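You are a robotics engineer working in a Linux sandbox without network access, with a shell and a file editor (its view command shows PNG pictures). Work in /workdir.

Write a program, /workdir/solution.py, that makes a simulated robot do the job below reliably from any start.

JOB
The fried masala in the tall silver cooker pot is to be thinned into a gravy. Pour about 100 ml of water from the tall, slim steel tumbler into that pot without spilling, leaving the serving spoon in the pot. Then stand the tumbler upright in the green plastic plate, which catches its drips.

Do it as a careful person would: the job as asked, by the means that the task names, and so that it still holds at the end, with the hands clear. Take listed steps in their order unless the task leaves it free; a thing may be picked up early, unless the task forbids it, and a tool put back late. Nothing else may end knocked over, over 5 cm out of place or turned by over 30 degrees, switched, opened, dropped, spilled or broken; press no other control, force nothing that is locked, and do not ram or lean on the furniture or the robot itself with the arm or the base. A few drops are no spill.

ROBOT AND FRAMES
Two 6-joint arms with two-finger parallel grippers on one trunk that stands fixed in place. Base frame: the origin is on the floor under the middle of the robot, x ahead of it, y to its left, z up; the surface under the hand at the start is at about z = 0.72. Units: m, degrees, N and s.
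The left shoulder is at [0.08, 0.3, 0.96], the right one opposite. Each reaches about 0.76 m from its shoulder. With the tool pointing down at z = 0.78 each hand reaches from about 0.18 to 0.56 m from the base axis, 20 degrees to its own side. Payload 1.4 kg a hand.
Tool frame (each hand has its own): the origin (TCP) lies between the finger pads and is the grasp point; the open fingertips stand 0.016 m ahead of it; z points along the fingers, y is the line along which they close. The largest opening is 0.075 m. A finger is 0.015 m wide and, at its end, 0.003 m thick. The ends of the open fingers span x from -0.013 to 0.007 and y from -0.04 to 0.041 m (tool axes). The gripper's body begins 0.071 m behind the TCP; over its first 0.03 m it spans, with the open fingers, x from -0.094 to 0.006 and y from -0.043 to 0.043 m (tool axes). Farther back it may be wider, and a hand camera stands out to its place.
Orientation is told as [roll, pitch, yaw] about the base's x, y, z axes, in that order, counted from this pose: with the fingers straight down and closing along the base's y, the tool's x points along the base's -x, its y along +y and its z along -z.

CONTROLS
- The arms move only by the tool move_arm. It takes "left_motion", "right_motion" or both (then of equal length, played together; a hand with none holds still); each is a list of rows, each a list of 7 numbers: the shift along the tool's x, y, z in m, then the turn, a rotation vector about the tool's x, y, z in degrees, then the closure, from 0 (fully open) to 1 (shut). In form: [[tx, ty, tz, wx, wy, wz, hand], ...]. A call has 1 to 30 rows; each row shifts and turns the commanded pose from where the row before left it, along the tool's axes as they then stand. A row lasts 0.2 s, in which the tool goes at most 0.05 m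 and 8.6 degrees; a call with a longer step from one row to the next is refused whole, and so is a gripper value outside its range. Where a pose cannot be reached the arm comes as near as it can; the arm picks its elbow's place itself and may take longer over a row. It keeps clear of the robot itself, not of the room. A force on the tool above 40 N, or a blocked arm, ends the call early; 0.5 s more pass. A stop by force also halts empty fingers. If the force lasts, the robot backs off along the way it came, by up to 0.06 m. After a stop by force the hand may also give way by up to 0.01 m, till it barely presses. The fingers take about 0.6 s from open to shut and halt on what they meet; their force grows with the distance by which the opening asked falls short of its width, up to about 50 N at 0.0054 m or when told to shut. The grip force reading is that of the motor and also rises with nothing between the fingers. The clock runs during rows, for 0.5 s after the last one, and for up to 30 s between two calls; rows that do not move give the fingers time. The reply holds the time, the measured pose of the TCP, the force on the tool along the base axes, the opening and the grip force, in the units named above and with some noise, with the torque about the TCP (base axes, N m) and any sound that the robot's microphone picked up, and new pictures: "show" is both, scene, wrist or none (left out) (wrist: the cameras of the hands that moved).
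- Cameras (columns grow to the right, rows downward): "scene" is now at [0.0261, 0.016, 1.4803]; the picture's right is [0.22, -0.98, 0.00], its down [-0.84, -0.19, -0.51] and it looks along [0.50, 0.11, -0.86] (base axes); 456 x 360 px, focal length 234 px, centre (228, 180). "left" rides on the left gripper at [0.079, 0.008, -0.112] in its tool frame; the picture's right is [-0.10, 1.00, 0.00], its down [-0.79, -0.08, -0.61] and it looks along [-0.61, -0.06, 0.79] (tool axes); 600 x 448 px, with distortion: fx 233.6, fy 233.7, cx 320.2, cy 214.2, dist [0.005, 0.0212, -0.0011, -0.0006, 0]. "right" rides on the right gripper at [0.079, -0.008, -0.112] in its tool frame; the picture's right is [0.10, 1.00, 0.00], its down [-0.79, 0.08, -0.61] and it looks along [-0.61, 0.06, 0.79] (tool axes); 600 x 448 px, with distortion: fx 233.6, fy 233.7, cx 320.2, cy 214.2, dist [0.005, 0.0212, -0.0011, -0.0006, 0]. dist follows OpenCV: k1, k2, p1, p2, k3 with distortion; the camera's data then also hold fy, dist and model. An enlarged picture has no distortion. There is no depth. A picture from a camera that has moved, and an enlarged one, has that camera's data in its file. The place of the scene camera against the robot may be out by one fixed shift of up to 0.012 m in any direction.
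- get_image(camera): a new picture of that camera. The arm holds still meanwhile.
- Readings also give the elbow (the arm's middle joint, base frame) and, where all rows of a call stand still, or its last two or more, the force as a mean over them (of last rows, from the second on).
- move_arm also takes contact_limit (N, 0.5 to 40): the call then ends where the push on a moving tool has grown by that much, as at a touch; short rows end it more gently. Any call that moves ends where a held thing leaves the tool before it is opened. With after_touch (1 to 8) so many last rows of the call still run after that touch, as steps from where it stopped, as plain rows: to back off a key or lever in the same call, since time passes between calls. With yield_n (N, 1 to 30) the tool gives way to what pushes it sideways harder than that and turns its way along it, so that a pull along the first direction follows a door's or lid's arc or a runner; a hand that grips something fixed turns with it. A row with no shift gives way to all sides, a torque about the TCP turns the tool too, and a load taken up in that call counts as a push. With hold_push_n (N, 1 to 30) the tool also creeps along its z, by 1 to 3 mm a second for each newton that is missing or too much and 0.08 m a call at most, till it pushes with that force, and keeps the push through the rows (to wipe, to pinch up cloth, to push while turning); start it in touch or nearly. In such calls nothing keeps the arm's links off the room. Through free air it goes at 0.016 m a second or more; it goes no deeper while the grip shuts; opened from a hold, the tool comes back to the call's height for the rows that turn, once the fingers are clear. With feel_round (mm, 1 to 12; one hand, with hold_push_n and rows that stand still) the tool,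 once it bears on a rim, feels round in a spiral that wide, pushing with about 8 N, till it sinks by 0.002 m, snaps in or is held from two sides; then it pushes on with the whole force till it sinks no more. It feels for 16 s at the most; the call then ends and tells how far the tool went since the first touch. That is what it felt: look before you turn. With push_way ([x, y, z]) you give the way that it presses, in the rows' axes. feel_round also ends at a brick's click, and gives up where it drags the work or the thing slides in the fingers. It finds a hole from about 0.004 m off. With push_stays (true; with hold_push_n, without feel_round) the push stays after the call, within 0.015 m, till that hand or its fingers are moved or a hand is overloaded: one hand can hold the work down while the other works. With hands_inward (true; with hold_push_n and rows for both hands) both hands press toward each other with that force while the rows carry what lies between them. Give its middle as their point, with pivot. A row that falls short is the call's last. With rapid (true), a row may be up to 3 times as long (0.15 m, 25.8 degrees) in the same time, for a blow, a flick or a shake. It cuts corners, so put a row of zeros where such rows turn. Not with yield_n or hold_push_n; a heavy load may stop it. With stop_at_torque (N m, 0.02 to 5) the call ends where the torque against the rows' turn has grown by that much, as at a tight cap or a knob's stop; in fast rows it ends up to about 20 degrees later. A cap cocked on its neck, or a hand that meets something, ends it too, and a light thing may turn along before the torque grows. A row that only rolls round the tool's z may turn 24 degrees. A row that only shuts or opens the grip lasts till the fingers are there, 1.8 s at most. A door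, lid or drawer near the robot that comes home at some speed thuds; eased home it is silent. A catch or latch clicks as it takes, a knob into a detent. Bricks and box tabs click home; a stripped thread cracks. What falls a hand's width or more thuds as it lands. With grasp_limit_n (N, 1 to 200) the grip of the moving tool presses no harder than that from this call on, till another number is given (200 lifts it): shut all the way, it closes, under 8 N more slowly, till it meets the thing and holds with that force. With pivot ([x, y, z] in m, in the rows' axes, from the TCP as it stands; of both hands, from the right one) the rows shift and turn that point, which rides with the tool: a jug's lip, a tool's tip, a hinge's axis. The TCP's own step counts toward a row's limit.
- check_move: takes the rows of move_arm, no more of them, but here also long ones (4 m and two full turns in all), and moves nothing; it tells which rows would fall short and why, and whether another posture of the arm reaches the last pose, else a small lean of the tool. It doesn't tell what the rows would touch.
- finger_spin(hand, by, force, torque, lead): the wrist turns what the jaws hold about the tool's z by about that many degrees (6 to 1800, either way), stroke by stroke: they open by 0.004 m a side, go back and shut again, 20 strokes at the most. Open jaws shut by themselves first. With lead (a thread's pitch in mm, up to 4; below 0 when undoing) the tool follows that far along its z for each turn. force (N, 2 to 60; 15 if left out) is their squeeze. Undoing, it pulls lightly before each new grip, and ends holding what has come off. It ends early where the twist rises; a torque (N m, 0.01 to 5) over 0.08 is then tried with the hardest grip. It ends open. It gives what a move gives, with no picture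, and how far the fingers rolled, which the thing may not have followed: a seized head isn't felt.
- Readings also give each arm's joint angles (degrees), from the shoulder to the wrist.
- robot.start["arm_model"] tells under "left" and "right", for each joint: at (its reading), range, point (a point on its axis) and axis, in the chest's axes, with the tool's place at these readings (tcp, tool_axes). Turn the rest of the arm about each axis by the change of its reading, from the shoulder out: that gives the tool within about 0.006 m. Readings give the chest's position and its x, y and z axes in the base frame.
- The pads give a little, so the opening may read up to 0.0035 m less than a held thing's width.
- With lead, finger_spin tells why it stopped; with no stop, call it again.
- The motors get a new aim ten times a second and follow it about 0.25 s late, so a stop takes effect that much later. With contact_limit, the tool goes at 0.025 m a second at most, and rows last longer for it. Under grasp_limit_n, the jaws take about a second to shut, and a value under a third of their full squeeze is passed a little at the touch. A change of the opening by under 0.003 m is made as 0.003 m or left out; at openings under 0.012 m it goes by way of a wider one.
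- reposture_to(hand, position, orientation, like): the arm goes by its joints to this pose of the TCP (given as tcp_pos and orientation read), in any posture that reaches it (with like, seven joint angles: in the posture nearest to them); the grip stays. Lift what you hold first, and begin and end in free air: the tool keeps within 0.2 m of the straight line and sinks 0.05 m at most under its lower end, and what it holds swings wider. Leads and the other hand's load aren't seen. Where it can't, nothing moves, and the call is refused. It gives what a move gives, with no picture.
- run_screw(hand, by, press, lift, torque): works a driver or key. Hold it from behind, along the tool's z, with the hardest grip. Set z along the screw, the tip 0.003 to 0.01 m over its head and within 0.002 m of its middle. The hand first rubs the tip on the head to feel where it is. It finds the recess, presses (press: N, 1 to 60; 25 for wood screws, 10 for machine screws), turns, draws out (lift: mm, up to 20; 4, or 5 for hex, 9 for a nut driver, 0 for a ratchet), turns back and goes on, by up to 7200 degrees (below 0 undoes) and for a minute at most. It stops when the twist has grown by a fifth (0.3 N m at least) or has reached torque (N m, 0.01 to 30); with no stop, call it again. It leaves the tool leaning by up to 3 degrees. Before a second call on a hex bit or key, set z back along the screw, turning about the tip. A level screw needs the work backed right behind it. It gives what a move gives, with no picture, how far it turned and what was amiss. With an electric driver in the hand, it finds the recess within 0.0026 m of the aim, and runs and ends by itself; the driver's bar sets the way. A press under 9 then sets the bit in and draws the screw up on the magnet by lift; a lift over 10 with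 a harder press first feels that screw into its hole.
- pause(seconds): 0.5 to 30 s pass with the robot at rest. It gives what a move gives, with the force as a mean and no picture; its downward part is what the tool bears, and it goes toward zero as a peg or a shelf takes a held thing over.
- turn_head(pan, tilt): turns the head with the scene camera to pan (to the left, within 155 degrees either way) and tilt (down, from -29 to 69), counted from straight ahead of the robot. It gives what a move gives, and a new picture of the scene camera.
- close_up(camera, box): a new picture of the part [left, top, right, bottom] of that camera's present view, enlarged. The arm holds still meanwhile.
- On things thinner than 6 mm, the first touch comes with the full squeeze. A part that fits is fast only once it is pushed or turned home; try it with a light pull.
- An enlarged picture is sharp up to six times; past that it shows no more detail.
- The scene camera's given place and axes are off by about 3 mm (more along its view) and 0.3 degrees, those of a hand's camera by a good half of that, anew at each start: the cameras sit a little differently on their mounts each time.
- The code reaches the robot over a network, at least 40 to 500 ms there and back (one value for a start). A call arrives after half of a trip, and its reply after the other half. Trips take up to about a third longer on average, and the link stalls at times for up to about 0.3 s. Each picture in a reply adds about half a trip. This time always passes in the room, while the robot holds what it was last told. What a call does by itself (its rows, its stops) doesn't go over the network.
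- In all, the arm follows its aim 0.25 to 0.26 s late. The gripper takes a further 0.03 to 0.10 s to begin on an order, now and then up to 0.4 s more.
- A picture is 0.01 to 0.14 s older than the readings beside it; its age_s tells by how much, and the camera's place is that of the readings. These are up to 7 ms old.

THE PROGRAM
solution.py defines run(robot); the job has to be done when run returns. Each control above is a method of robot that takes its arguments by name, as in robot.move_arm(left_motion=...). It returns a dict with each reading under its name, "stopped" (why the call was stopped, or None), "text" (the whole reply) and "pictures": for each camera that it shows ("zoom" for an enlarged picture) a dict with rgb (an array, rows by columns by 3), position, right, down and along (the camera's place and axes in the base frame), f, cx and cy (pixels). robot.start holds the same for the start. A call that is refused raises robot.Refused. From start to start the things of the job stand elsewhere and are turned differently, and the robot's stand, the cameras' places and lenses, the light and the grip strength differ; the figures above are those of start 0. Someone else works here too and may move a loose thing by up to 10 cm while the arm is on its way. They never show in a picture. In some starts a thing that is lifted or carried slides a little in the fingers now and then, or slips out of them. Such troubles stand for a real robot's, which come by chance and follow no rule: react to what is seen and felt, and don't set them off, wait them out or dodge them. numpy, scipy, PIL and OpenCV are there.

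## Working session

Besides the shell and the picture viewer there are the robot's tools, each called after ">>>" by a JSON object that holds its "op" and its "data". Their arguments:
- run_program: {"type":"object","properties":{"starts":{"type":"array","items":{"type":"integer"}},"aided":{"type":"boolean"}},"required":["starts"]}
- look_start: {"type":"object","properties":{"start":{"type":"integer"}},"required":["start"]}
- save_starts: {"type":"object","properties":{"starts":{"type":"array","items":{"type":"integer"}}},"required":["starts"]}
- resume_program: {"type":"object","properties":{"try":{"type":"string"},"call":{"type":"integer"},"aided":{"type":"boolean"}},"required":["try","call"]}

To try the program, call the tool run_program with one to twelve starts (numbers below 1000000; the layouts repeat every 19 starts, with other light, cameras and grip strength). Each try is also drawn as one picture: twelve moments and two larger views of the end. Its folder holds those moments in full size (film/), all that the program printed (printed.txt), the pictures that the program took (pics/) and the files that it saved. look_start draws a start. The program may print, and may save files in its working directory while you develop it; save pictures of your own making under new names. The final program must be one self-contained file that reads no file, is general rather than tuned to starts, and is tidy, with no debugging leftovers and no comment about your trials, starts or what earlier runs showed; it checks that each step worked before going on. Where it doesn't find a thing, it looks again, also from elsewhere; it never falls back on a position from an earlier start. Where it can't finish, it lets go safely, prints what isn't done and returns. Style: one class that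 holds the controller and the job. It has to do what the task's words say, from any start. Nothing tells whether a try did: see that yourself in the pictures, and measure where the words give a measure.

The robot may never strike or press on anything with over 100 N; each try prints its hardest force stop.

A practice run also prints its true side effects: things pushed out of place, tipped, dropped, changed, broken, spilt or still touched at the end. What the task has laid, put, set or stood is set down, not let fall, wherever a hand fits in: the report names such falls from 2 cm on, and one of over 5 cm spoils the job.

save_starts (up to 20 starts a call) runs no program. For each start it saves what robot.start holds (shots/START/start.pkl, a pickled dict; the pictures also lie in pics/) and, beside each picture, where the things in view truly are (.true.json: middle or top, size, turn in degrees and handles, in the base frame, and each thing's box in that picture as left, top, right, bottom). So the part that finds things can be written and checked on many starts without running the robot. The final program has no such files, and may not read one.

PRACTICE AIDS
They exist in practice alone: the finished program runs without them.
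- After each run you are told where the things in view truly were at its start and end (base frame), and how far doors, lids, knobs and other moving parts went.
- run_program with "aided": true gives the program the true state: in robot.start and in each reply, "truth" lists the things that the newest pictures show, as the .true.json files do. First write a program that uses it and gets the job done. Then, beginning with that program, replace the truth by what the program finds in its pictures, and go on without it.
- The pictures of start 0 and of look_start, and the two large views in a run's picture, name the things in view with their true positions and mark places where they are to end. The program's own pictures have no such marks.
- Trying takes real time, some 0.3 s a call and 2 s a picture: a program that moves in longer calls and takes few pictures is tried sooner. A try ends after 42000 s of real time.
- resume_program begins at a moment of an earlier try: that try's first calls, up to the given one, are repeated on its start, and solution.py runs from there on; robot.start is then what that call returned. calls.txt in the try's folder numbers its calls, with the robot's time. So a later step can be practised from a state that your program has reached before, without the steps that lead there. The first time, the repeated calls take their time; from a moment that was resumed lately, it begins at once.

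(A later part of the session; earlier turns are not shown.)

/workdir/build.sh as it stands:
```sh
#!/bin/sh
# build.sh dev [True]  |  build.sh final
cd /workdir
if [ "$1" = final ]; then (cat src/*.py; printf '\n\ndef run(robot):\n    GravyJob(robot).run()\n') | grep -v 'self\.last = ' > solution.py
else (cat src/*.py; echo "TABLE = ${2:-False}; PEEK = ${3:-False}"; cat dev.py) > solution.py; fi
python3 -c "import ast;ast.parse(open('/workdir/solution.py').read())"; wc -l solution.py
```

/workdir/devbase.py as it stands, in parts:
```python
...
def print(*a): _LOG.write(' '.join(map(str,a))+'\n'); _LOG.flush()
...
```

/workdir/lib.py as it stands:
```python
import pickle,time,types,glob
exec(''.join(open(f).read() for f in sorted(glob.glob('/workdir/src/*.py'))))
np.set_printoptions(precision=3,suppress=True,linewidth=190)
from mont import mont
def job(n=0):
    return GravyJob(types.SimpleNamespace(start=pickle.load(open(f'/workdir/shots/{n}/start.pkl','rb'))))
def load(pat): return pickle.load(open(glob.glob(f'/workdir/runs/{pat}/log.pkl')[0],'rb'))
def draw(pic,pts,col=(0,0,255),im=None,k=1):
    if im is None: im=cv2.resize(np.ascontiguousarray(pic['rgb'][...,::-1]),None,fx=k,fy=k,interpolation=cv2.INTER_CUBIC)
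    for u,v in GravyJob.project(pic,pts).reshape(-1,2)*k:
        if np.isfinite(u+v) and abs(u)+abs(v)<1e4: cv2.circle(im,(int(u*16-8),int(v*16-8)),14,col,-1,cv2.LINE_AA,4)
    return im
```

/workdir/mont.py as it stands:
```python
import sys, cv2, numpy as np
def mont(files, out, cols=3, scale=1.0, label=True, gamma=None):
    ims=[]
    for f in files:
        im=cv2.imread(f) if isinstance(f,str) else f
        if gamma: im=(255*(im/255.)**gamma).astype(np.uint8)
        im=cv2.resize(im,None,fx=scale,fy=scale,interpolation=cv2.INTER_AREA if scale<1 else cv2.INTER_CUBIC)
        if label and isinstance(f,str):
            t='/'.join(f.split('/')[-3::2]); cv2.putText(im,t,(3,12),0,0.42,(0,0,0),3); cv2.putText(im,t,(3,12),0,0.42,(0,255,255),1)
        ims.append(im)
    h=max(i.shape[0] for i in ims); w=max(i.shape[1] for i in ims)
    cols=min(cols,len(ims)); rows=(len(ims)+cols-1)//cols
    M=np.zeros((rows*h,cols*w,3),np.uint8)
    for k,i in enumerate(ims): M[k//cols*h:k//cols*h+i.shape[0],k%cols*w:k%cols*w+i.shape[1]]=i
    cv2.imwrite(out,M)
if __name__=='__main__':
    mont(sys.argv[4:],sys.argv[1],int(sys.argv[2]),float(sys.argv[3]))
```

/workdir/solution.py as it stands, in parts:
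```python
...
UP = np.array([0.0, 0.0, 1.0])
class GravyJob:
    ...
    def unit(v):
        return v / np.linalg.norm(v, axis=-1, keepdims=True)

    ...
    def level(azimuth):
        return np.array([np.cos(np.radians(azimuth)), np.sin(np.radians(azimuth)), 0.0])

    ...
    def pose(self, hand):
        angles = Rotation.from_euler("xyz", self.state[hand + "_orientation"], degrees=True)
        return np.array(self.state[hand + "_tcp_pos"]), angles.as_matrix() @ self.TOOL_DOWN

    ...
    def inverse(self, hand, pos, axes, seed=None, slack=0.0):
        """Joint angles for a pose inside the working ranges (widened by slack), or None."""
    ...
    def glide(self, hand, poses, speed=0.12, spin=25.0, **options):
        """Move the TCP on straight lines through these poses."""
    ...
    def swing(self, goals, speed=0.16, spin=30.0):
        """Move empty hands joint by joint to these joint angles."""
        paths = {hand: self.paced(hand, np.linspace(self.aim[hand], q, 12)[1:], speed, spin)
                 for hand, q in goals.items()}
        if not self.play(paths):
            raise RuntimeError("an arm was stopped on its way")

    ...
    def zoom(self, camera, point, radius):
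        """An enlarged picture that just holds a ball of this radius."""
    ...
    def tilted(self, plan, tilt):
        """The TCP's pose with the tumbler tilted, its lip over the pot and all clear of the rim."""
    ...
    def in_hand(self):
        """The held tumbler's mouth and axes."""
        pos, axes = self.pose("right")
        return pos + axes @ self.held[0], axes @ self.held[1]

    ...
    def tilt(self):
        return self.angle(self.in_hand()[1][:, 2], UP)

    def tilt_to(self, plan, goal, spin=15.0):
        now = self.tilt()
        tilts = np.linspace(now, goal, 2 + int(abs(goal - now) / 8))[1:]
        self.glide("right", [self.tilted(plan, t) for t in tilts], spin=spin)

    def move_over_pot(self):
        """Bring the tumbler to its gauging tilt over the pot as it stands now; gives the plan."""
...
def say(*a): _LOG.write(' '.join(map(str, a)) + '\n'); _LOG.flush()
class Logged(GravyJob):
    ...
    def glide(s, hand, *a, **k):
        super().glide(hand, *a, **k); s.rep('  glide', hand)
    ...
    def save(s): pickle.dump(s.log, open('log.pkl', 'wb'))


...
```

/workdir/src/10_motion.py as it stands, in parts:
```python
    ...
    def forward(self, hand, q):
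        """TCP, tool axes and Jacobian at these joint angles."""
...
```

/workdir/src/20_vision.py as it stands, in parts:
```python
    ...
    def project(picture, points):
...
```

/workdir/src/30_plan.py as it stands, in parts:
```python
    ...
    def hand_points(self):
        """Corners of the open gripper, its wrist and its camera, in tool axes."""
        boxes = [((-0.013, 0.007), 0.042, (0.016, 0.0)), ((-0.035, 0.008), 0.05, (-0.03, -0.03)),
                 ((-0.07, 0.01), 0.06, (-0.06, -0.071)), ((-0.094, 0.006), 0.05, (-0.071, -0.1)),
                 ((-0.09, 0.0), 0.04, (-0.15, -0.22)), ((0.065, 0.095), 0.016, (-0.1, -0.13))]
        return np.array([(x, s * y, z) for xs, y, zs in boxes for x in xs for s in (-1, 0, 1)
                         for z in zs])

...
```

>>> {"op": "run_program", "data": {"starts": [0,5], "aided": true}}

```text
start 0: the program ran to its end; ended at 194 s after 104 calls; force stops 0; side effects: spilled 6 ml or g; something was spilt; picture: runs/010_start0/film.png
truly, at the start (base frame, m): steel tumbler middle [0.542, 0.008, 0.784], turned 51.0 degrees; pressure cooker pot middle [0.58, 0.25, 0.788], turned 90.0 degrees; green plastic plate middle [0.539, -0.197, 0.729], turned -37.0 degrees; steel serving spoon middle [0.597, 0.282, 0.812], turned 61.0 degrees; eggshell half middle [0.729, 0.109, 0.732], turned -150.0 degrees; aluminium cover plate middle [0.808, -0.265, 0.801], turned -90.0 degrees; eggshell half middle [0.776, 0.189, 0.732], turned 110.0 degrees; eggshell half middle [0.763, 0.143, 0.732], turned 160.0 degrees; black iron pot middle [0.808, -0.265, 0.764], turned -90.0 degrees; spent match middle [0.725, 0.06, 0.721], turned -35.0 degrees
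truly, at the end (base frame, m): steel tumbler middle [0.545, -0.189, 0.788], turned 49.0 degrees; pressure cooker pot middle [0.58, 0.25, 0.788], turned 90.0 degrees; green plastic plate middle [0.539, -0.197, 0.729], turned -37.0 degrees; steel serving spoon middle [0.592, 0.284, 0.813], turned 58.0 degrees; steel mixing bowl middle [0.78, -0.57, 0.751], turned -90.0 degrees
truly, parts that move: power key slides from 0 (shut) to 2 (open) mm: -0 at the start, -0 to -0 on the way, -0 at the end; black gas knob turns from 0 (shut) to 160 (open) degrees: 0 at the start, 0 to 0 on the way, 0 at the end; plus key slides from 0 (shut) to 2 (open) mm: -0 at the start, -0 to -0 on the way, -0 at the end
Poured 108 ml into the pot.
The tumbler stands in the plate.

start 5: the program ran to its end; ended at 168 s after 99 calls; force stops 0; side effects: none; picture: runs/010_start5/film.png
truly, at the start (base frame, m): steel tumbler middle [0.51, -0.008, 0.784], turned -112.0 degrees; pressure cooker pot middle [0.58, 0.2, 0.788], turned 90.0 degrees; green plastic plate middle [0.533, -0.204, 0.729], turned -70.0 degrees; steel serving spoon middle [0.597, 0.232, 0.812], turned 61.0 degrees; aluminium cover plate middle [0.808, -0.315, 0.801], turned -90.0 degrees; matchbox middle [0.772, 0.428, 0.727], turned -42.0 degrees; black iron pot middle [0.808, -0.315, 0.764], turned -90.0 degrees; eggshell half middle [0.729, 0.059, 0.732], turned -150.0 degrees; eggshell half middle [0.776, 0.139, 0.732], turned 110.0 degrees; soya chunk middle [0.769, -0.132, 0.728], turned -171.0 degrees; soya chunk middle [0.789, -0.154, 0.728], turned 108.0 degrees; open soya chunk packet middle [0.785, -0.146, 0.734]; eggshell half middle [0.763, 0.093, 0.732], turned 160.0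 degrees
truly, at the end (base frame, m): steel tumbler middle [0.536, -0.2, 0.788], turned -131.0 degrees; pressure cooker pot middle [0.58, 0.2, 0.788], turned 90.0 degrees; green plastic plate middle [0.533, -0.204, 0.729], turned -70.0 degrees; aluminium cover plate middle [0.808, -0.315, 0.801], turned -90.0 degrees; steel mixing bowl middle [0.78, -0.62, 0.751], turned -90.0 degrees
truly, parts that move: power key slides from 0 (shut) to 2 (open) mm: -0 at the start, -0 to -0 on the way, -0 at the end; black gas knob turns from 0 (shut) to 160 (open) degrees: 0 at the start, 0 to 0 on the way, 0 at the end; plus key slides from 0 (shut) to 2 (open) mm: -0 at the start, -0 to -0 on the way, -0 at the end; minus key slides from 0 (shut) to 2 (open) mm: -0 at the start, -0 to -0 on the way, -0 at the end
Poured 104 ml into the pot.
The tumbler stands in the plate.
```

```bash
cd /workdir; for s in 0 5; do grep -E 'plan|PEEK|tip|water|sight_held' runs/010_start$s/dev.txt | cut -c1-420; done; grep -B4 -A1 PEEK runs/010_start0/dev.txt | grep glide | cut -c1-200; python3 - <<'E'
from lib import *
ims=[]
for r in ['010_start0','010_start5']:
    L=load(r)
    for e in L:
        if e['tag']=='peek':
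            for k,p in e['pics'].items(): ims.append(cv2.resize(np.ascontiguousarray(p['rgb'][...,::-1]),(600,448)))
mont(ims[:6],'pics/a.png',3,0.9,gamma=0.75); mont(ims[6:],'pics/b.png',3,0.9,gamma=0.75)
E
```

```text
outline sight_held d [ 0.4 -2.   0.6] lean [1.6 0.8] score 0.58 tool [-54.9  -1.7 -16.8] mouth [0.5514 0.0109 0.8715] true [0.543, 0.007, 0.808] 2
plan [0.5882 0.2576] {'azimuth': np.float64(51.5431852145377), 'twist': 12, 'back': 0.02, 'offset': array([-0.0119, -0.03  ])}
water 141.2 score 0.74 eps [ 0.9 -0.6] D 0.216 true tilt 45
water 140.6 score 0.73 eps [ 0.9 -0.6] D 0.176 true tilt 45
outline sight_held d [-1.   0.1  2.2] lean [-0.7 -0.7] score 0.53 tool [-56.4  -1.  -19.1] mouth [0.5739 0.1957 0.9908] true [0.605, 0.164, 0.94] 45
PEEK force [-3.9, -4.1, -0.7] true {'name': 'steel tumbler', 'centre': [0.625, 0.177, 0.929], 'size': [0.066, 0.063, 0.128], 'yaw': 69.0, 'tilt': 62, 'foot_top_z': [0.859, 0.998]} read [0.6316 0.1849 0.9276] 76.08806195940427
tip goal 75.77 reached 76.09
water 67.9 score 0.7 eps [ 1.6 -1.3] D 0.211 true tilt 62
outline sight_held d [ 1.4  0.1 -0.8] lean [ 0.4 -0.5] score 0.59 tool [-55.9  -1.3 -18. ] mouth [0.5795 0.1986 0.9917] true [0.625, 0.177, 0.929] 62
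PEEK force [-2.0, -0.6, 1.7] true {'name': 'steel tumbler', 'centre': [0.625, 0.177, 0.929], 'size': [0.066, 0.063, 0.128], 'yaw': 69.0, 'tilt': 62, 'foot_top_z': [0.859, 0.998]} read [0.6302 0.1857 0.9227] 80.82310150784458
tip goal 80.44 reached 80.82
water 33.0 score 0.54 eps [ 0.9 -0.6] D 0.212 true tilt 62
outline sight_held d [ 1.1 -0.6 10. ] lean [-1.1 -1.4] score 0.38 tool [-65.1  -1.  -21.9] mouth [ 0.5399 -0.1877  0.8997] true [0.537, -0.19, 0.842] 5
outline sight_held d [-2.6  0.6  1.9] lean [ 1. -3.] score 0.34 tool [-54.1   1.1 -24.2] mouth [ 0.5113 -0.006   0.879 ] true [0.511, -0.007, 0.811] 0
plan [0.5868 0.2111] {'azimuth': np.float64(49.131667458234375), 'twist': 15, 'back': 0.0, 'offset': array([-0.006 , -0.0225])}
water 134.0 score 0.75 eps [-3.4 -0.2] D 0.209 true tilt 45
water 133.3 score 0.74 eps [-3.4 -0.1] D 0.17 true tilt 45
outline sight_held d [4.5 0.8 4. ] lean [-0.8 -0.8] score 0.46 tool [-59.3   2.6 -22.5] mouth [0.5953 0.1748 0.9933] true [0.631, 0.137, 0.943] 45
PEEK force [-4.1, -4.3, 0.4] true {'name': 'steel tumbler', 'centre': [0.635, 0.135, 0.921], 'size': [0.066, 0.063, 0.128], 'yaw': -114.0, 'tilt': 77, 'foot_top_z': [0.863, 0.98]} read [0.6347 0.1429 0.9243] 76.89108118191595
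tip goal 76.86 reached 76.89
water 60.4 score 0.76 eps [-3.   0.2] D 0.204 true tilt 45
outline sight_held d [-0.2  0.2 -0.3] lean [ 0.1 -0.4] score 0.46 tool [-58.8   2.7 -22.9] mouth [0.5984 0.1713 0.9994] true [0.632, 0.137, 0.95] 45
PEEK force [-1.4, -2.8, 0.1] true {'name': 'steel tumbler', 'centre': [0.632, 0.136, 0.914], 'size': [0.066, 0.063, 0.128], 'yaw': -120.0, 'tilt': 82, 'foot_top_z': [0.86, 0.968]} read [0.6318 0.1441 0.916 ] 81.51273937156073
tip goal 81.36 reached 81.51
water 30.1 score 0.54 eps [-3.3  0.7] D 0.207 true tilt 45
outline sight_held d [-0.6 -1.  -0.9] lean [ 0.3 -1.1] score 0.49 tool [-57.2   1.4 -24. ] mouth [ 0.5338 -0.198   0.8914] true [0.531, -0.202, 0.826] 0
  glide t=84.9 p=[0.628  0.1842 0.9382] err=[-0.4  0.8  0.9] rot=[-0.1  0.2  0.2] dq=[-0.03  0.23 -0.88  0.85 -0.23  0.02] q=[ 44.  73.  33.   2.  94. -68.] w=0.0612
  glide t=93.2 p=[0.6268 0.1853 0.9286] err=[0.2 0.5 6.4] rot=[0.5 0.1 0.3] dq=[-0.04 -0.37 -0.45  0.7  -0.4   0.31] q=[ 46.  73.  40.  -8.  99. -80.] w=0.0605
  glide t=94.6 p=[0.6271 0.1855 0.9293] err=[0.7 0.6 7.1] rot=[ 0.4 -0.2  0. ] dq=[-0.01 -0.32 -0.64  0.5  -0.14  0.14] q=[ 46.  73.  40.  -9. 100. -81.] w=0.0605
  glide t=105.6 p=[0.6137 0.1724 0.9525] err=[1.1 2.  3.9] rot=[ 0.3 -0.6 -0. ] dq=[ 0.1   0.26 -0.74 -0.14  0.17 -0.1 ] q=[ 42.  64.  44.   2.  87. -53.] w=0.0605
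  glide t=119.2 p=[0.6247 0.184  0.9234] err=[-1.   0.3 -0.9] rot=[-0.1  0.7  0.5] dq=[-0.06 -0.17  0.13  0.81 -0.57  0.33] q=[ 46.  73.  41.  -7.  99. -78.] w=0.0601
  glide t=123.6 p=[0.624  0.186  0.9228] err=[0.1 0.8 1. ] rot=[-0.1  0.9  0.3] dq=[-0.14  0.03 -1.02  1.84 -0.54  0.55] q=[ 46.  74.  42. -11. 101. -85.] w=0.0601
  glide t=125.1 p=[0.6241 0.1859 0.9248] err=[0.6 0.4 2.9] rot=[-0.   0.5  0.1] dq=[-0.04 -0.06 -1.02  1.5  -0.16  0.25] q=[ 47.  74.  42. -12. 102. -86.] w=0.0601
  glide t=136.5 p=[0.6124 0.1705 0.9473] err=[ 0.9  0.9 -2.2] rot=[-0.3 -0.1  0.4] dq=[-0.06  0.67 -0.73  0.33 -0.24 -0.52] q=[ 42.  64.  44.   3.  87. -54.] w=0.0601
```

View /workdir/pics/a.png

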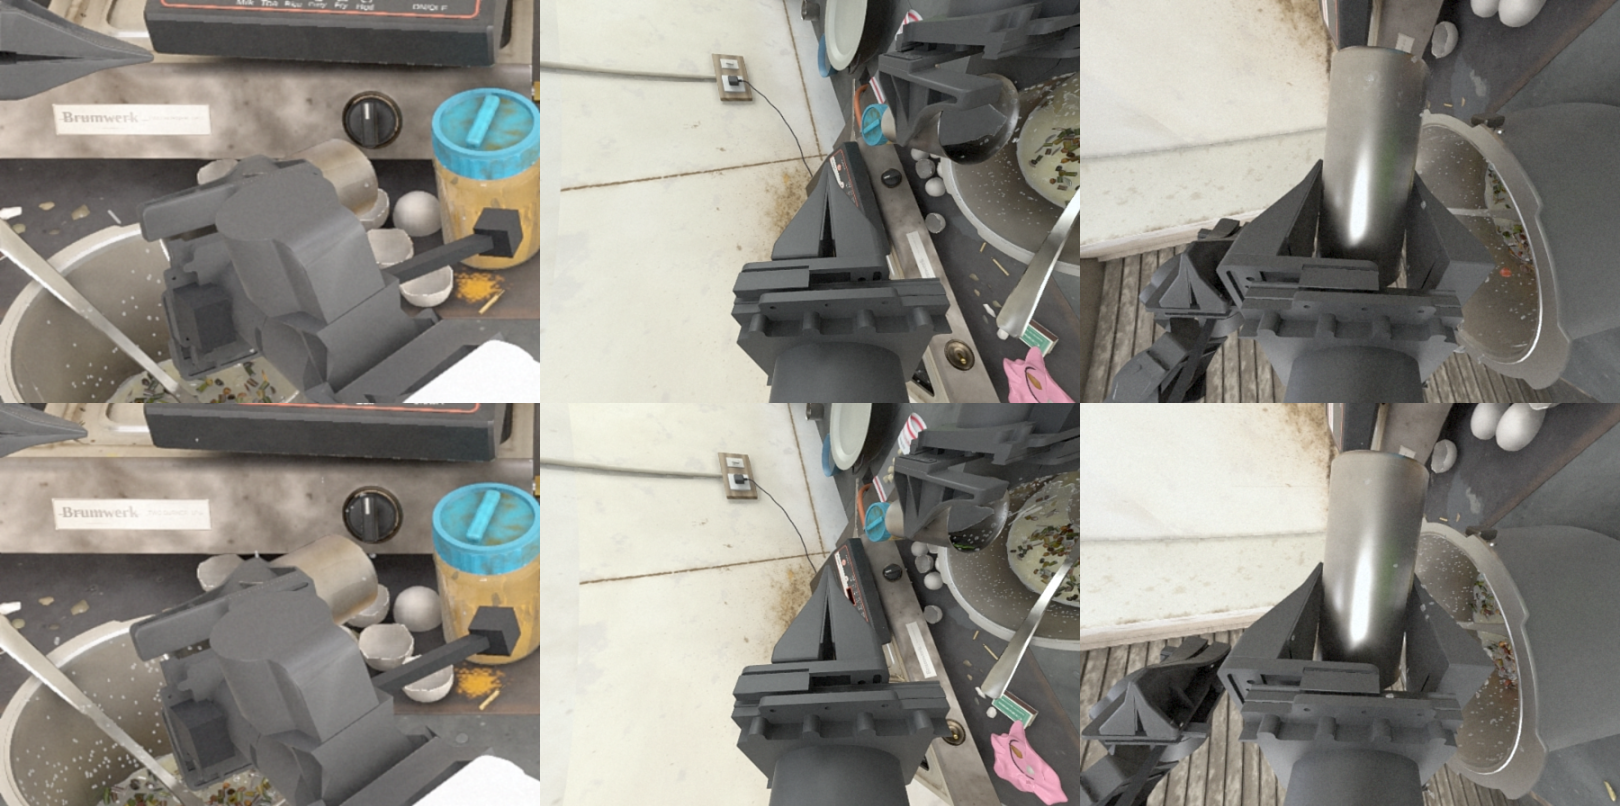

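View /workdir/pics/b.png

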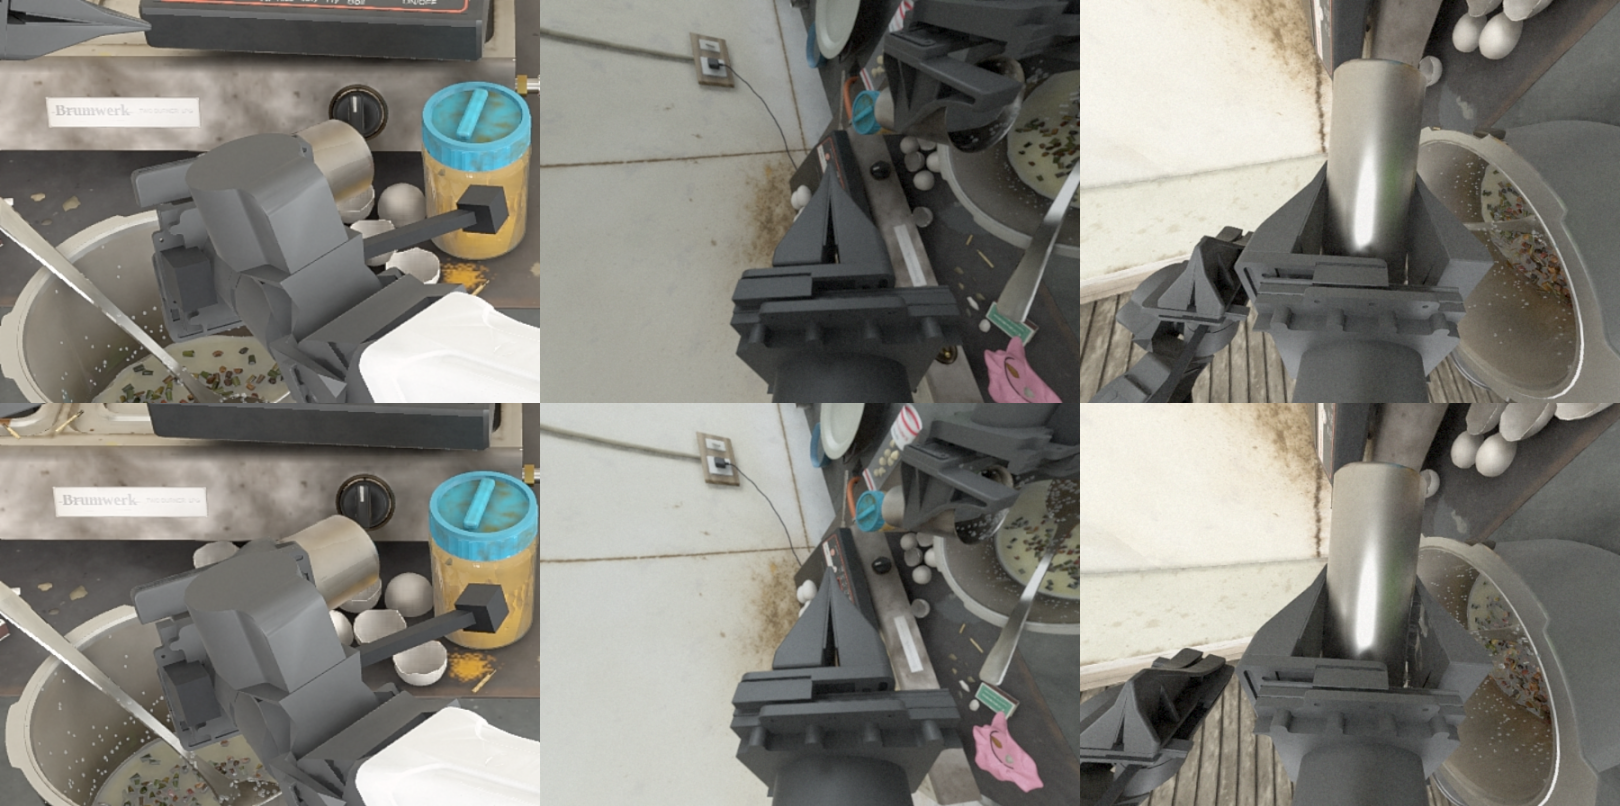

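```bash
cd /workdir; cat > e6.py <<'E'

class Exp(Logged):
    def pour(s):
        plan = s.move_over_pot()
        s.full = s.left = 140
        mouth, frame = s.in_hand()
        s.closure['left'] = 1.0
        target = np.r_[s.pot + [0.02, -0.04], 0.88]
        for az in (105, 115, 125, 135):
          for down in (8, 15, 25):
            look = -(s.level(az) * np.cos(np.radians(down)) + UP * np.sin(np.radians(down)))
            eye = target - 0.25 * look
            sight = s.unit(np.array([-0.33, np.tan(np.radians(20)), 1.0]))
            axes = Rotation.align_vectors([look, -s.level(az - 90)], [sight, [1, 0, 0]], weights=[np.inf, 1])[0].as_matrix()
            q = s.inverse('left', eye - axes @ s.LEFT_CAMERA, axes)
            if q is not None: break
          if q is not None: break
        say('watch', az, down, q, eye - axes @ s.LEFT_CAMERA)
        s.swing({'left': q})
        s.tilt_to(plan, 64)
        s.tag = 'film'
        for t in (67, 69, 71, 73, 75, 77, 79, 81, 81, 81):
            s.glide('right', [s.tilted(plan, t)], spin=6)
            s.zoom('left', target, 0.11); s.zoom('right', s.pose('right')[0] - 0.03 * UP, 0.1)
            say('tilt', s.tilt(), s.state['time'])
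        s.tilt_to(plan, 45)
        s.zoom('left', target, 0.11); s.zoom('right', s.pose('right')[0] - 0.03 * UP, 0.1)
        s.tag = ''

def run(robot):
    J = Exp(robot)
    try: J.run()
    finally: J.save()
E
./build.sh dev False False; cat e6.py >> solution.py
```

```text
965 solution.py
```

>>> {"op": "run_program", "data": {"starts": [0], "aided": true}}

```text
start 0: the program crashed; ended at 59 s after 36 calls; force stops 0; side effects: steel tumbler is still touched; picture: runs/011_start0/film.png
truly, at the start (base frame, m): steel tumbler middle [0.542, 0.008, 0.784], turned 51.0 degrees; pressure cooker pot middle [0.58, 0.25, 0.788], turned 90.0 degrees; green plastic plate middle [0.539, -0.197, 0.729], turned -37.0 degrees; steel serving spoon middle [0.597, 0.282, 0.812], turned 61.0 degrees; eggshell half middle [0.729, 0.109, 0.732], turned -150.0 degrees; aluminium cover plate middle [0.808, -0.265, 0.801], turned -90.0 degrees; eggshell half middle [0.776, 0.189, 0.732], turned 110.0 degrees; eggshell half middle [0.763, 0.143, 0.732], turned 160.0 degrees; black iron pot middle [0.808, -0.265, 0.764], turned -90.0 degrees; spent match middle [0.725, 0.06, 0.721], turned -35.0 degrees
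truly, at the end (base frame, m): steel tumbler middle [0.605, 0.165, 0.94], turned 75.0 degrees; pressure cooker pot middle [0.58, 0.25, 0.788], turned 90.0 degrees; green plastic plate middle [0.539, -0.197, 0.729], turned -37.0 degrees; steel serving spoon middle [0.597, 0.282, 0.812], turned 61.0 degrees; blue jar lid middle [0.798, 0.061, 0.838], turned -90.0 degrees; turmeric jar middle [0.798, 0.061, 0.781], turned -90.0 degrees; minus key middle [0.909, 0.233, 0.9], slid to -0.0 (shut 0.0, open 0.002); spent match middle [0.784, 0.348, 0.721], turned 44.0 degrees; eggshell half middle [0.848, 0.281, 0.732], turned -90.0 degrees; soya chunk middle [0.769, -0.082, 0.728], turned -171.0 degrees; open soya chunk packet middle [0.785, -0.096, 0.734]; soya chunk middle [0.789, -0.104, 0.728], turned 108.0 degrees; dry peel flake middle [0.829, 0.402, 0.721], turned -30.0 degrees; soya chunk middle [0.821, -0.085, 0.728], turned -47.0 degrees; soya chunk middle [0.807, -0.102, 0.729], turned 11.0 degrees; soya chunk middle [0.838, -0.095, 0.73], turned -77.0 degrees
truly, parts that move: power key slides from 0 (shut) to 2 (open) mm: -0 at the start, -0 to -0 on the way, -0 at the end; black gas knob turns from 0 (shut) to 160 (open) degrees: 0 at the start, 0 to 0 on the way, 0 at the end; plus key slides from 0 (shut) to 2 (open) mm: -0 at the start, -0 to -0 on the way, -0 at the end; minus key slides from 0 (shut) to 2 (open) mm: -0 at the start, -0 to -0 on the way, -0 at the end
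Traceback (most recent call last):
  File "solution.py", line 997, in run
    try: J.run()
         ~~~~~^^
  File "solution.py", line 890, in run
    if self.attempt("pouring about 100 ml into the pot", self.pour):
       ~~~~~~~~~~~~^^^^^^^^^^^^^^^^^^^^^^^^^^^^^^^^^^^^^^^^^^^^^^^^
  File "solution.py", line 958, in attempt
    return super().attempt(what, *map(wrap, steps))
           ~~~~~~~~~~~~~~~^^^^^^^^^^^^^^^^^^^^^^^^^
  File "solution.py", line 881, in attempt
    step()
    ~~~~^^
  File "solution.py", line 955, in g
    try: f()
         ~^^
  File "solution.py", line 984, in pour
    s.swing({'left': q})
    ~~~~~~~^^^^^^^^^^^^^
  File "solution.py", line 224, in swing
    paths = {hand: self.paced(hand, np.linspace(self.aim[hand], q, 12)[1:], speed, spin)
                                    ~~~~~~~~~~~^^^^^^^^^^^^^^^^^^^^^^^
TypeError: unsupported operand type(s) for -: 'NoneType' and 'float'
```

```bash
cd /workdir; cat > t15.py <<'E'
from lib import *
J=job(0); rng=np.random.default_rng(0); J.pot=np.array([.585,.255])
target=np.array([0.6,0.21,0.88]); out=[]
pic=J.robot.start['pictures']['left']; p0,R0=J.pose('left')
for i in range(60000):
    q=rng.uniform([-60,-20,30,-80,15,-108],[90,95,165,80,165,108])
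    p,R,_=J.forward('left',q); eye=p+R@J.LEFT_CAMERA; d=target-eye; D=np.linalg.norm(d)
    if not .2<D<.4: continue
    el=np.degrees(np.arcsin(-d[2]/D)); az=np.degrees(np.arctan2(-d[1],-d[0]))%360
    if not (-3<el<14 and 70<az<190): continue
    px=J.project(pic,p0+R0@R.T@(target-p))
    if not (90<px[0]<510 and 60<px[1]<230): continue
    if abs(px[0]-320)<110 and px[1]>120: continue
    pts=p+J.hand_points()@R.T
    if pts[:,2].min()<.8 or pts[:,0].max()>.72 or np.linalg.norm(pts[:,:2]-J.pot,axis=1).min()<.17: continue
    out.append((az,el,D,px,q.round(),p))
for o in sorted(out,key=lambda o:o[0]): print(np.round(o[:3],2),*o[3:])
E
time python3 t15.py
```

```text
[104.67   7.87   0.4 ] [134.194  88.94 ] [-37.  37.  86.  -7.  15. -38.] [0.577 0.497 0.996]
[122.8    2.02   0.36] [119.677 152.673] [-32.  33.  94.  13.  47. -21.] [0.536 0.474 0.894]
[122.94  12.77   0.39] [190.411 133.194] [-33.   3. 138. -41.  33. -50.] [0.475 0.427 1.009]
[144.34   5.44   0.35] [320.034  63.185] [-24. -16. 159. -35.  34. -38.] [0.395 0.316 0.963]
[148.69   7.97   0.36] [300.769  60.46 ] [-41.  29. 130. -26.  18.  55.] [0.43  0.395 0.906]
[149.38  -1.02   0.37] [117.968 189.914] [-15.  -5. 163. -54.  92. -13.] [0.409 0.412 0.92 ]
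[151.23   0.37   0.37] [253.48  116.885] [-34.   1. 148. -26.  40.   4.] [0.405 0.373 0.912]
[152.27   2.97   0.36] [450.245 207.059] [-18.   6. 127.  36.  30. -54.] [0.361 0.262 0.91 ]
[154.15  12.98   0.36] [127.888 160.771] [-28.  10. 119.  28.  66.  17.] [0.398 0.388 0.89 ]
[154.56   3.05   0.35] [214.564  98.404] [-36.  18. 137. -15.  37.  32.] [0.414 0.375 0.871]
[156.1    3.     0.39] [155.625 185.501] [-30.   3. 140.   3.  63.   9.] [0.378 0.387 0.862]
[158.92   2.43   0.38] [323.786 115.84 ] [-36.   8. 152. -42.  23.  33.] [0.383 0.332 0.922]
[159.02  11.6    0.39] [194.82 214.75] [-32.  27. 122.  42.  34.  16.] [0.344 0.306 0.87 ]
[159.07  11.02   0.39] [433.207 228.202] [-22.  10. 119.  57.  18. -39.] [0.342 0.255 0.966]
[161.04  -0.82   0.37] [335.827 111.808] [-33.  13. 160. -68.  26.  39.] [0.383 0.316 0.917]
[163.19   8.64   0.37] [186.067 187.433] [  1. -20. 147.  -2. 108.   2.] [0.388 0.342 0.938]
[166.11   7.08   0.38] [289.811  97.068] [-38.  26. 164. -74.  28.  82.] [0.363 0.324 0.891]
[168.57   9.85   0.37] [141.952 215.314] [ -8. -10. 138.  18.  95.  27.] [0.362 0.336 0.893]
[172.37   9.89   0.35] [492.404  71.279] [ 46.  -1. 153. -10. 122. -51.] [0.34  0.174 0.864]
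[175.55  13.6    0.37] [286.821 113.049] [ 53.  13. 160. -73. 152. -80.] [0.36  0.179 0.951]
[175.95   5.71   0.38] [190.811 216.676] [-15.  -1. 156.  -9.  58.  50.] [0.34  0.256 0.846]
[176.52   8.73   0.36] [203.952 173.634] [ 39.  -5. 148. -25. 162. -15.] [0.375 0.251 0.971]
[179.1   12.46   0.35] [463.705 166.31 ] [ 34.  -4. 131.  15. 102. -11.] [0.368 0.143 0.911]
[181.09   2.31   0.36] [159.907 163.391] [ 38.  -8. 146.   4. 163.  35.] [0.352 0.265 0.941]
[182.48  -1.33   0.39] [159.693 199.714] [ 41.  -2. 143.  29. 162.  64.] [0.323 0.267 0.908]
[185.66   4.46   0.37] [252.913  93.344] [ 44. -19. 155. -17. 152.  24.] [0.354 0.209 0.96 ]
[186.78   9.52   0.36] [ 97.741 135.827] [ 30. -12. 133.  43. 146.  76.] [0.336 0.271 0.947]
[187.09   2.08   0.34] [298.76   86.387] [ 53.  26. 144. -72. 160. -49.] [0.394 0.136 0.925]
real	0m8.889s
user	0m8.967s
sys	0m0.072s
```

```bash
cd /workdir; python3 - <<'E'
s=open('e6.py').read()
a=s.index("        for az in (105"); b=s.index("        s.swing({'left': q})")
s=s[:a]+"        q = np.array([-32., 33, 94, 13, 47, -21])\n"+s[b:]
s=s.replace("s.zoom('left', target, 0.11)","s.zoom('left', target + 0.015 * UP, 0.085)")
open('e6.py','w').write(s)
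E
./build.sh dev False False; cat e6.py >> solution.py
```

```text
965 solution.py
```

>>> {"op": "run_program", "data": {"starts": [0], "aided": true}}

```text
start 0: the program ran to its end; ended at 151 s after 99 calls; force stops 0; side effects: none; picture: runs/012_start0/film.png
truly, at the start (base frame, m): steel tumbler middle [0.542, 0.008, 0.784], turned 51.0 degrees; pressure cooker pot middle [0.58, 0.25, 0.788], turned 90.0 degrees; green plastic plate middle [0.539, -0.197, 0.729], turned -37.0 degrees; steel serving spoon middle [0.597, 0.282, 0.812], turned 61.0 degrees; eggshell half middle [0.729, 0.109, 0.732], turned -150.0 degrees; aluminium cover plate middle [0.808, -0.265, 0.801], turned -90.0 degrees; eggshell half middle [0.776, 0.189, 0.732], turned 110.0 degrees; eggshell half middle [0.763, 0.143, 0.732], turned 160.0 degrees; black iron pot middle [0.808, -0.265, 0.764], turned -90.0 degrees; spent match middle [0.725, 0.06, 0.721], turned -35.0 degrees
truly, at the end (base frame, m): steel tumbler middle [0.544, -0.189, 0.788], turned 48.0 degrees; pressure cooker pot middle [0.58, 0.25, 0.788], turned 90.0 degrees; green plastic plate middle [0.539, -0.197, 0.729], turned -37.0 degrees; steel mixing bowl middle [0.78, -0.57, 0.751], turned -90.0 degrees; steel serving spoon middle [0.595, 0.282, 0.813], turned 59.0 degrees
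truly, parts that move: power key slides from 0 (shut) to 2 (open) mm: -0 at the start, -0 to -0 on the way, -0 at the end; black gas knob turns from 0 (shut) to 160 (open) degrees: 0 at the start, 0 to 0 on the way, 0 at the end; plus key slides from 0 (shut) to 2 (open) mm: -0 at the start, -0 to -0 on the way, -0 at the end; matchbox tray slides from 0 (shut) to 36 (open) mm: 0 at the start, 0 to 0 on the way, 0 at the end
Poured 0 ml into the pot.
The tumbler stands in the plate.
```

```bash
cd /workdir; grep -E '^tilt|plan' runs/012_start0/dev.txt; python3 - <<'E'
from lib import *
L=[e for e in load('012_start0') if e['tag']=='film']
ims=[cv2.resize(np.ascontiguousarray(e['pics']['zoom']['rgb'][...,::-1]),(600,448)) for e in L]
mont(ims[0::2][1:10],'pics/a.png',3,0.9,gamma=0.7); mont(ims[1::2][1:10],'pics/b.png',3,0.9,gamma=0.7)
E
```

```text
plan [0.5889 0.2563] {'azimuth': np.float64(51.43903533451244), 'twist': 12, 'back': 0.02, 'offset': array([-0.012, -0.03 ])}
tilt 66.8325763836456 68.6
tilt 68.40051761130836 71.6
tilt 70.5785349089436 74.5
tilt 72.47267156756595 77.4
tilt 74.90033820277368 80.3
tilt 76.72417777989095 83.2
tilt 78.93684987690268 86.2
tilt 81.08542011891186 89.1
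tilt 81.18062054728573 91.8
tilt 81.15004080459443 94.5
```

View /workdir/pics/a.png

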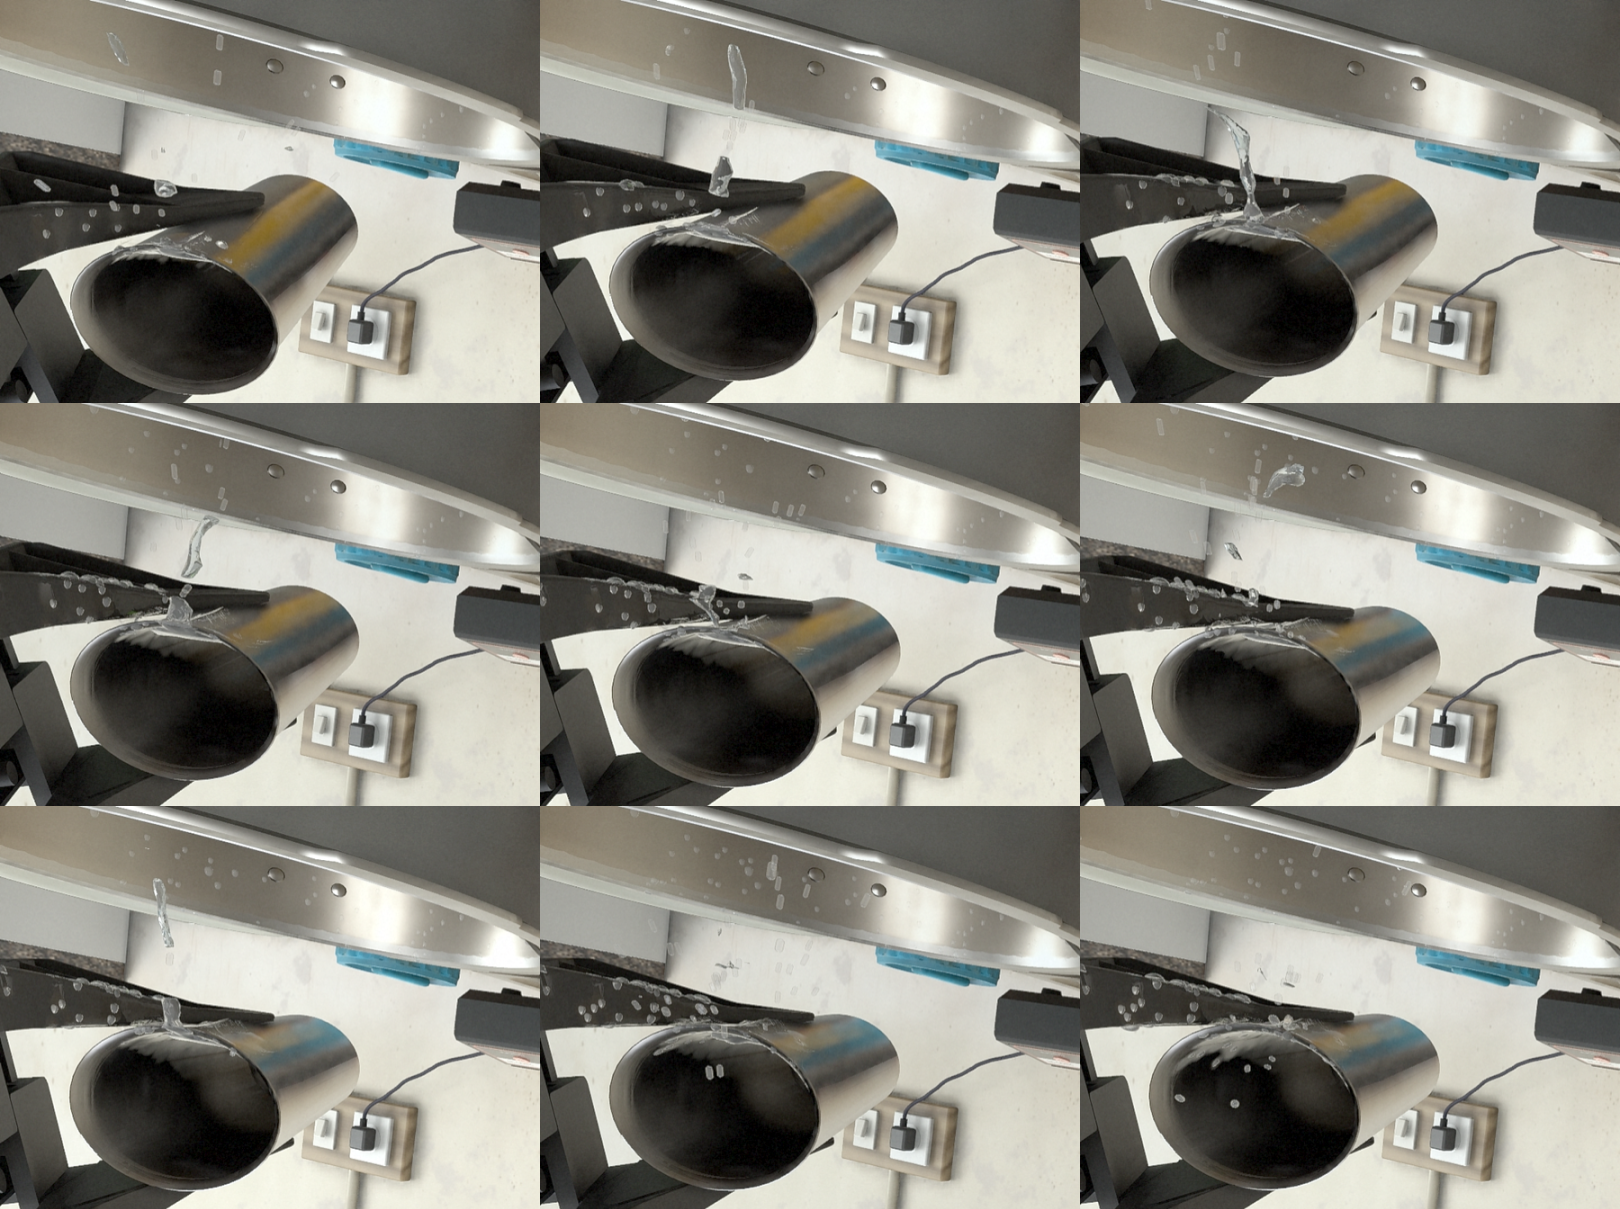

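View /workdir/pics/b.png

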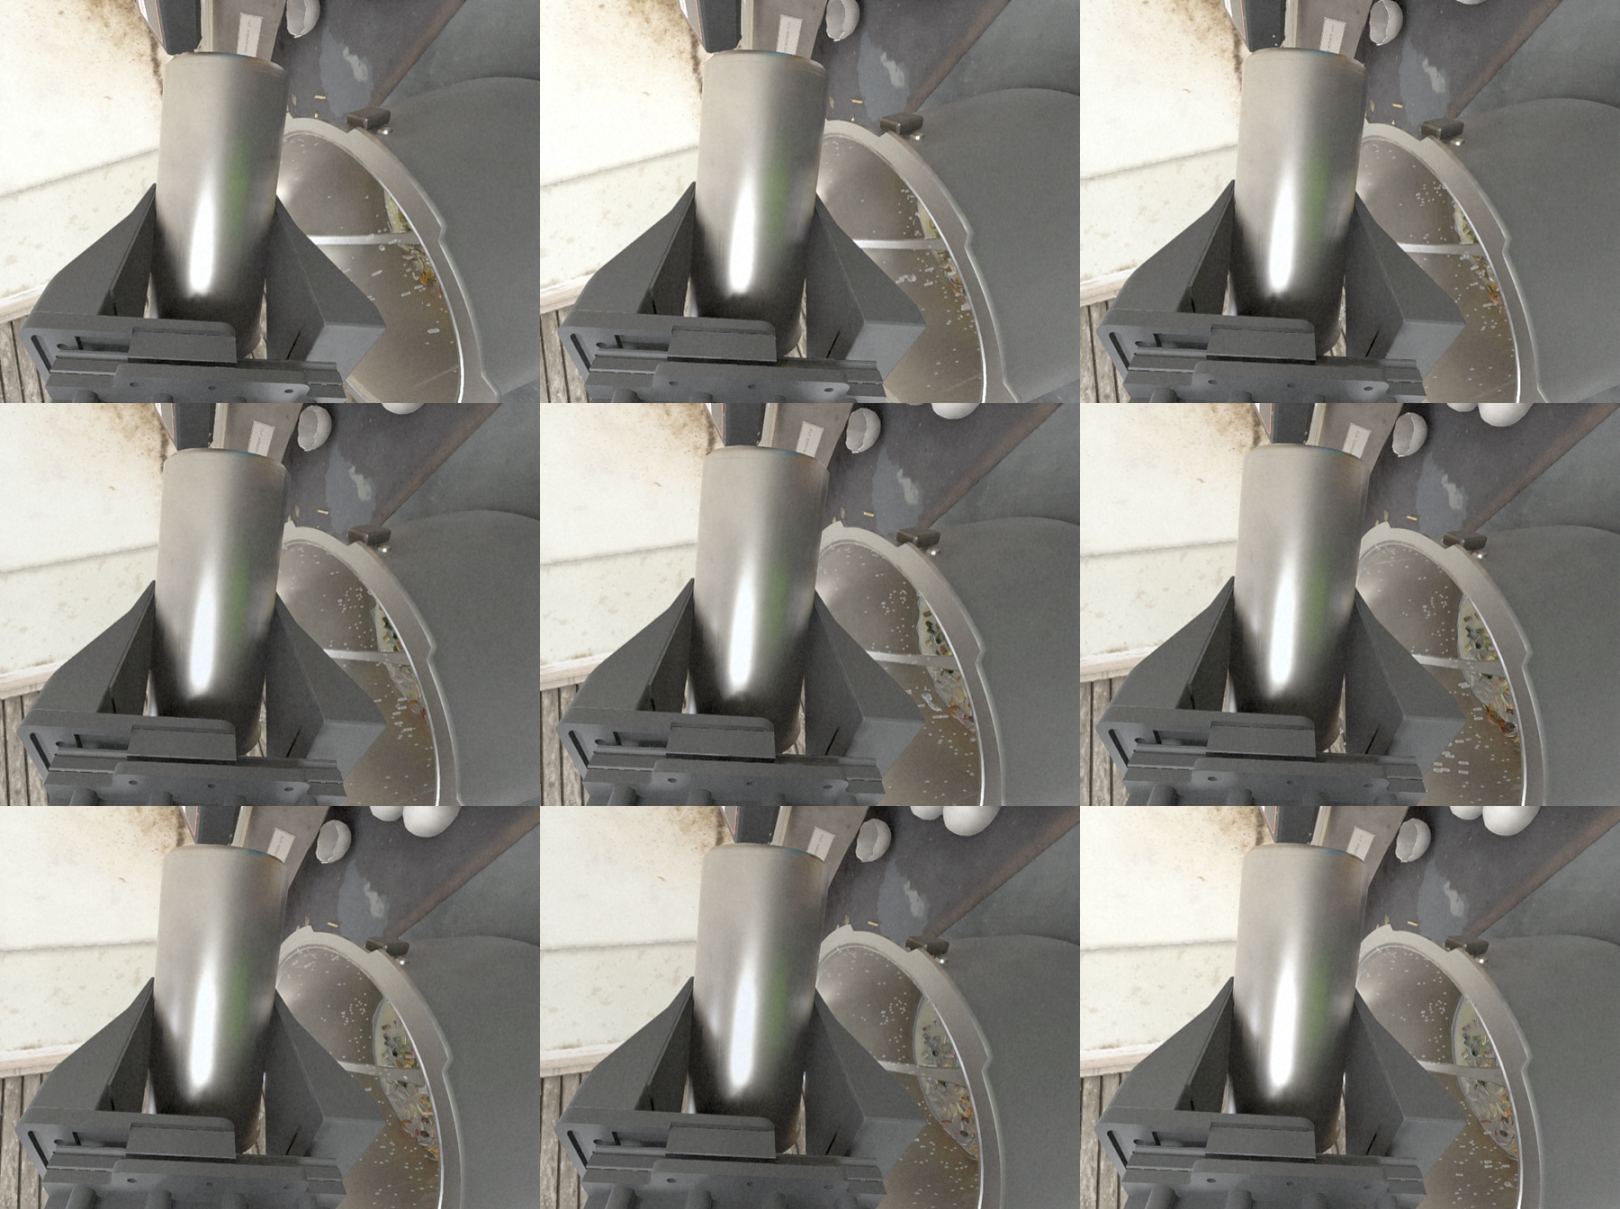

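```bash
cd /workdir; tail -32 runs/010_start0/calls.txt | tr '\n' ';'; cat > solution.py <<'E'
def run(robot):
    for box in ([100,130,240,240],[120,150,196,210],[160,150,236,210],[160,190,236,250],[110,190,186,250],[200,170,276,230]):
        robot.close_up(camera='scene', box=box)
E
```

```text
73 136.5 s move_arm;74 138.0 s move_arm;75 139.9 s pause;76 140.4 s close_up;77 141.7 s close_up;78 148.2 s move_arm;79 151.8 s move_arm;80 152.3 s close_up;81 153.0 s close_up;82 159.6 s move_arm;83 160.9 s move_arm;84 162.3 s move_arm;85 162.8 s close_up;86 164.5 s close_up;87 165.2 s close_up;88 168.2 s move_arm;89 169.6 s move_arm;90 170.9 s move_arm;91 172.3 s move_arm;92 173.7 s move_arm;93 175.0 s move_arm;94 176.4 s move_arm;95 177.8 s move_arm;96 179.1 s move_arm;97 180.7 s move_arm;98 182.6 s move_arm;99 187.5 s move_arm;100 191.1 s move_arm;101 191.5 s close_up;102 192.2 s close_up;103 192.9 s close_up;104 193.6 s close_up;
```

>>> {"op": "resume_program", "data": {"try": "010_start0", "call": 104}}

```text
start 0: the program ran to its end; ended at 198 s after 6 calls; force stops 0; side effects: spilled 6 ml or g; something was spilt; picture: runs/013_start0/film.png
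truly, at the start (base frame, m): steel tumbler middle [0.542, 0.008, 0.784], turned 51.0 degrees; pressure cooker pot middle [0.58, 0.25, 0.788], turned 90.0 degrees; green plastic plate middle [0.539, -0.197, 0.729], turned -37.0 degrees; steel serving spoon middle [0.597, 0.282, 0.812], turned 61.0 degrees; eggshell half middle [0.729, 0.109, 0.732], turned -150.0 degrees; aluminium cover plate middle [0.808, -0.265, 0.801], turned -90.0 degrees; eggshell half middle [0.776, 0.189, 0.732], turned 110.0 degrees; eggshell half middle [0.763, 0.143, 0.732], turned 160.0 degrees; black iron pot middle [0.808, -0.265, 0.764], turned -90.0 degrees; spent match middle [0.725, 0.06, 0.721], turned -35.0 degrees
truly, at the end (base frame, m): steel tumbler middle [0.545, -0.189, 0.788], turned 49.0 degrees; pressure cooker pot middle [0.58, 0.25, 0.788], turned 90.0 degrees; green plastic plate middle [0.539, -0.197, 0.729], turned -37.0 degrees; steel serving spoon middle [0.592, 0.284, 0.813], turned 58.0 degrees; steel mixing bowl middle [0.78, -0.57, 0.751], turned -90.0 degrees
truly, parts that move: power key slides from 0 (shut) to 2 (open) mm: -0 at the start, -0 to -0 on the way, -0 at the end; black gas knob turns from 0 (shut) to 160 (open) degrees: 0 at the start, 0 to 0 on the way, 0 at the end; plus key slides from 0 (shut) to 2 (open) mm: -0 at the start, -0 to -0 on the way, -0 at the end
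```

```bash
cd /workdir; ls runs/013_start0/pics/*zoom.png; python3 mont.py pics/a.png 3 1.15 runs/013_start0/pics/*zoom.png
```

```text
runs/013_start0/pics/130_zoom.png
runs/013_start0/pics/131_zoom.png
runs/013_start0/pics/132_zoom.png
runs/013_start0/pics/133_zoom.png
runs/013_start0/pics/134_zoom.png
runs/013_start0/pics/135_zoom.png
runs/013_start0/pics/136_zoom.png
```

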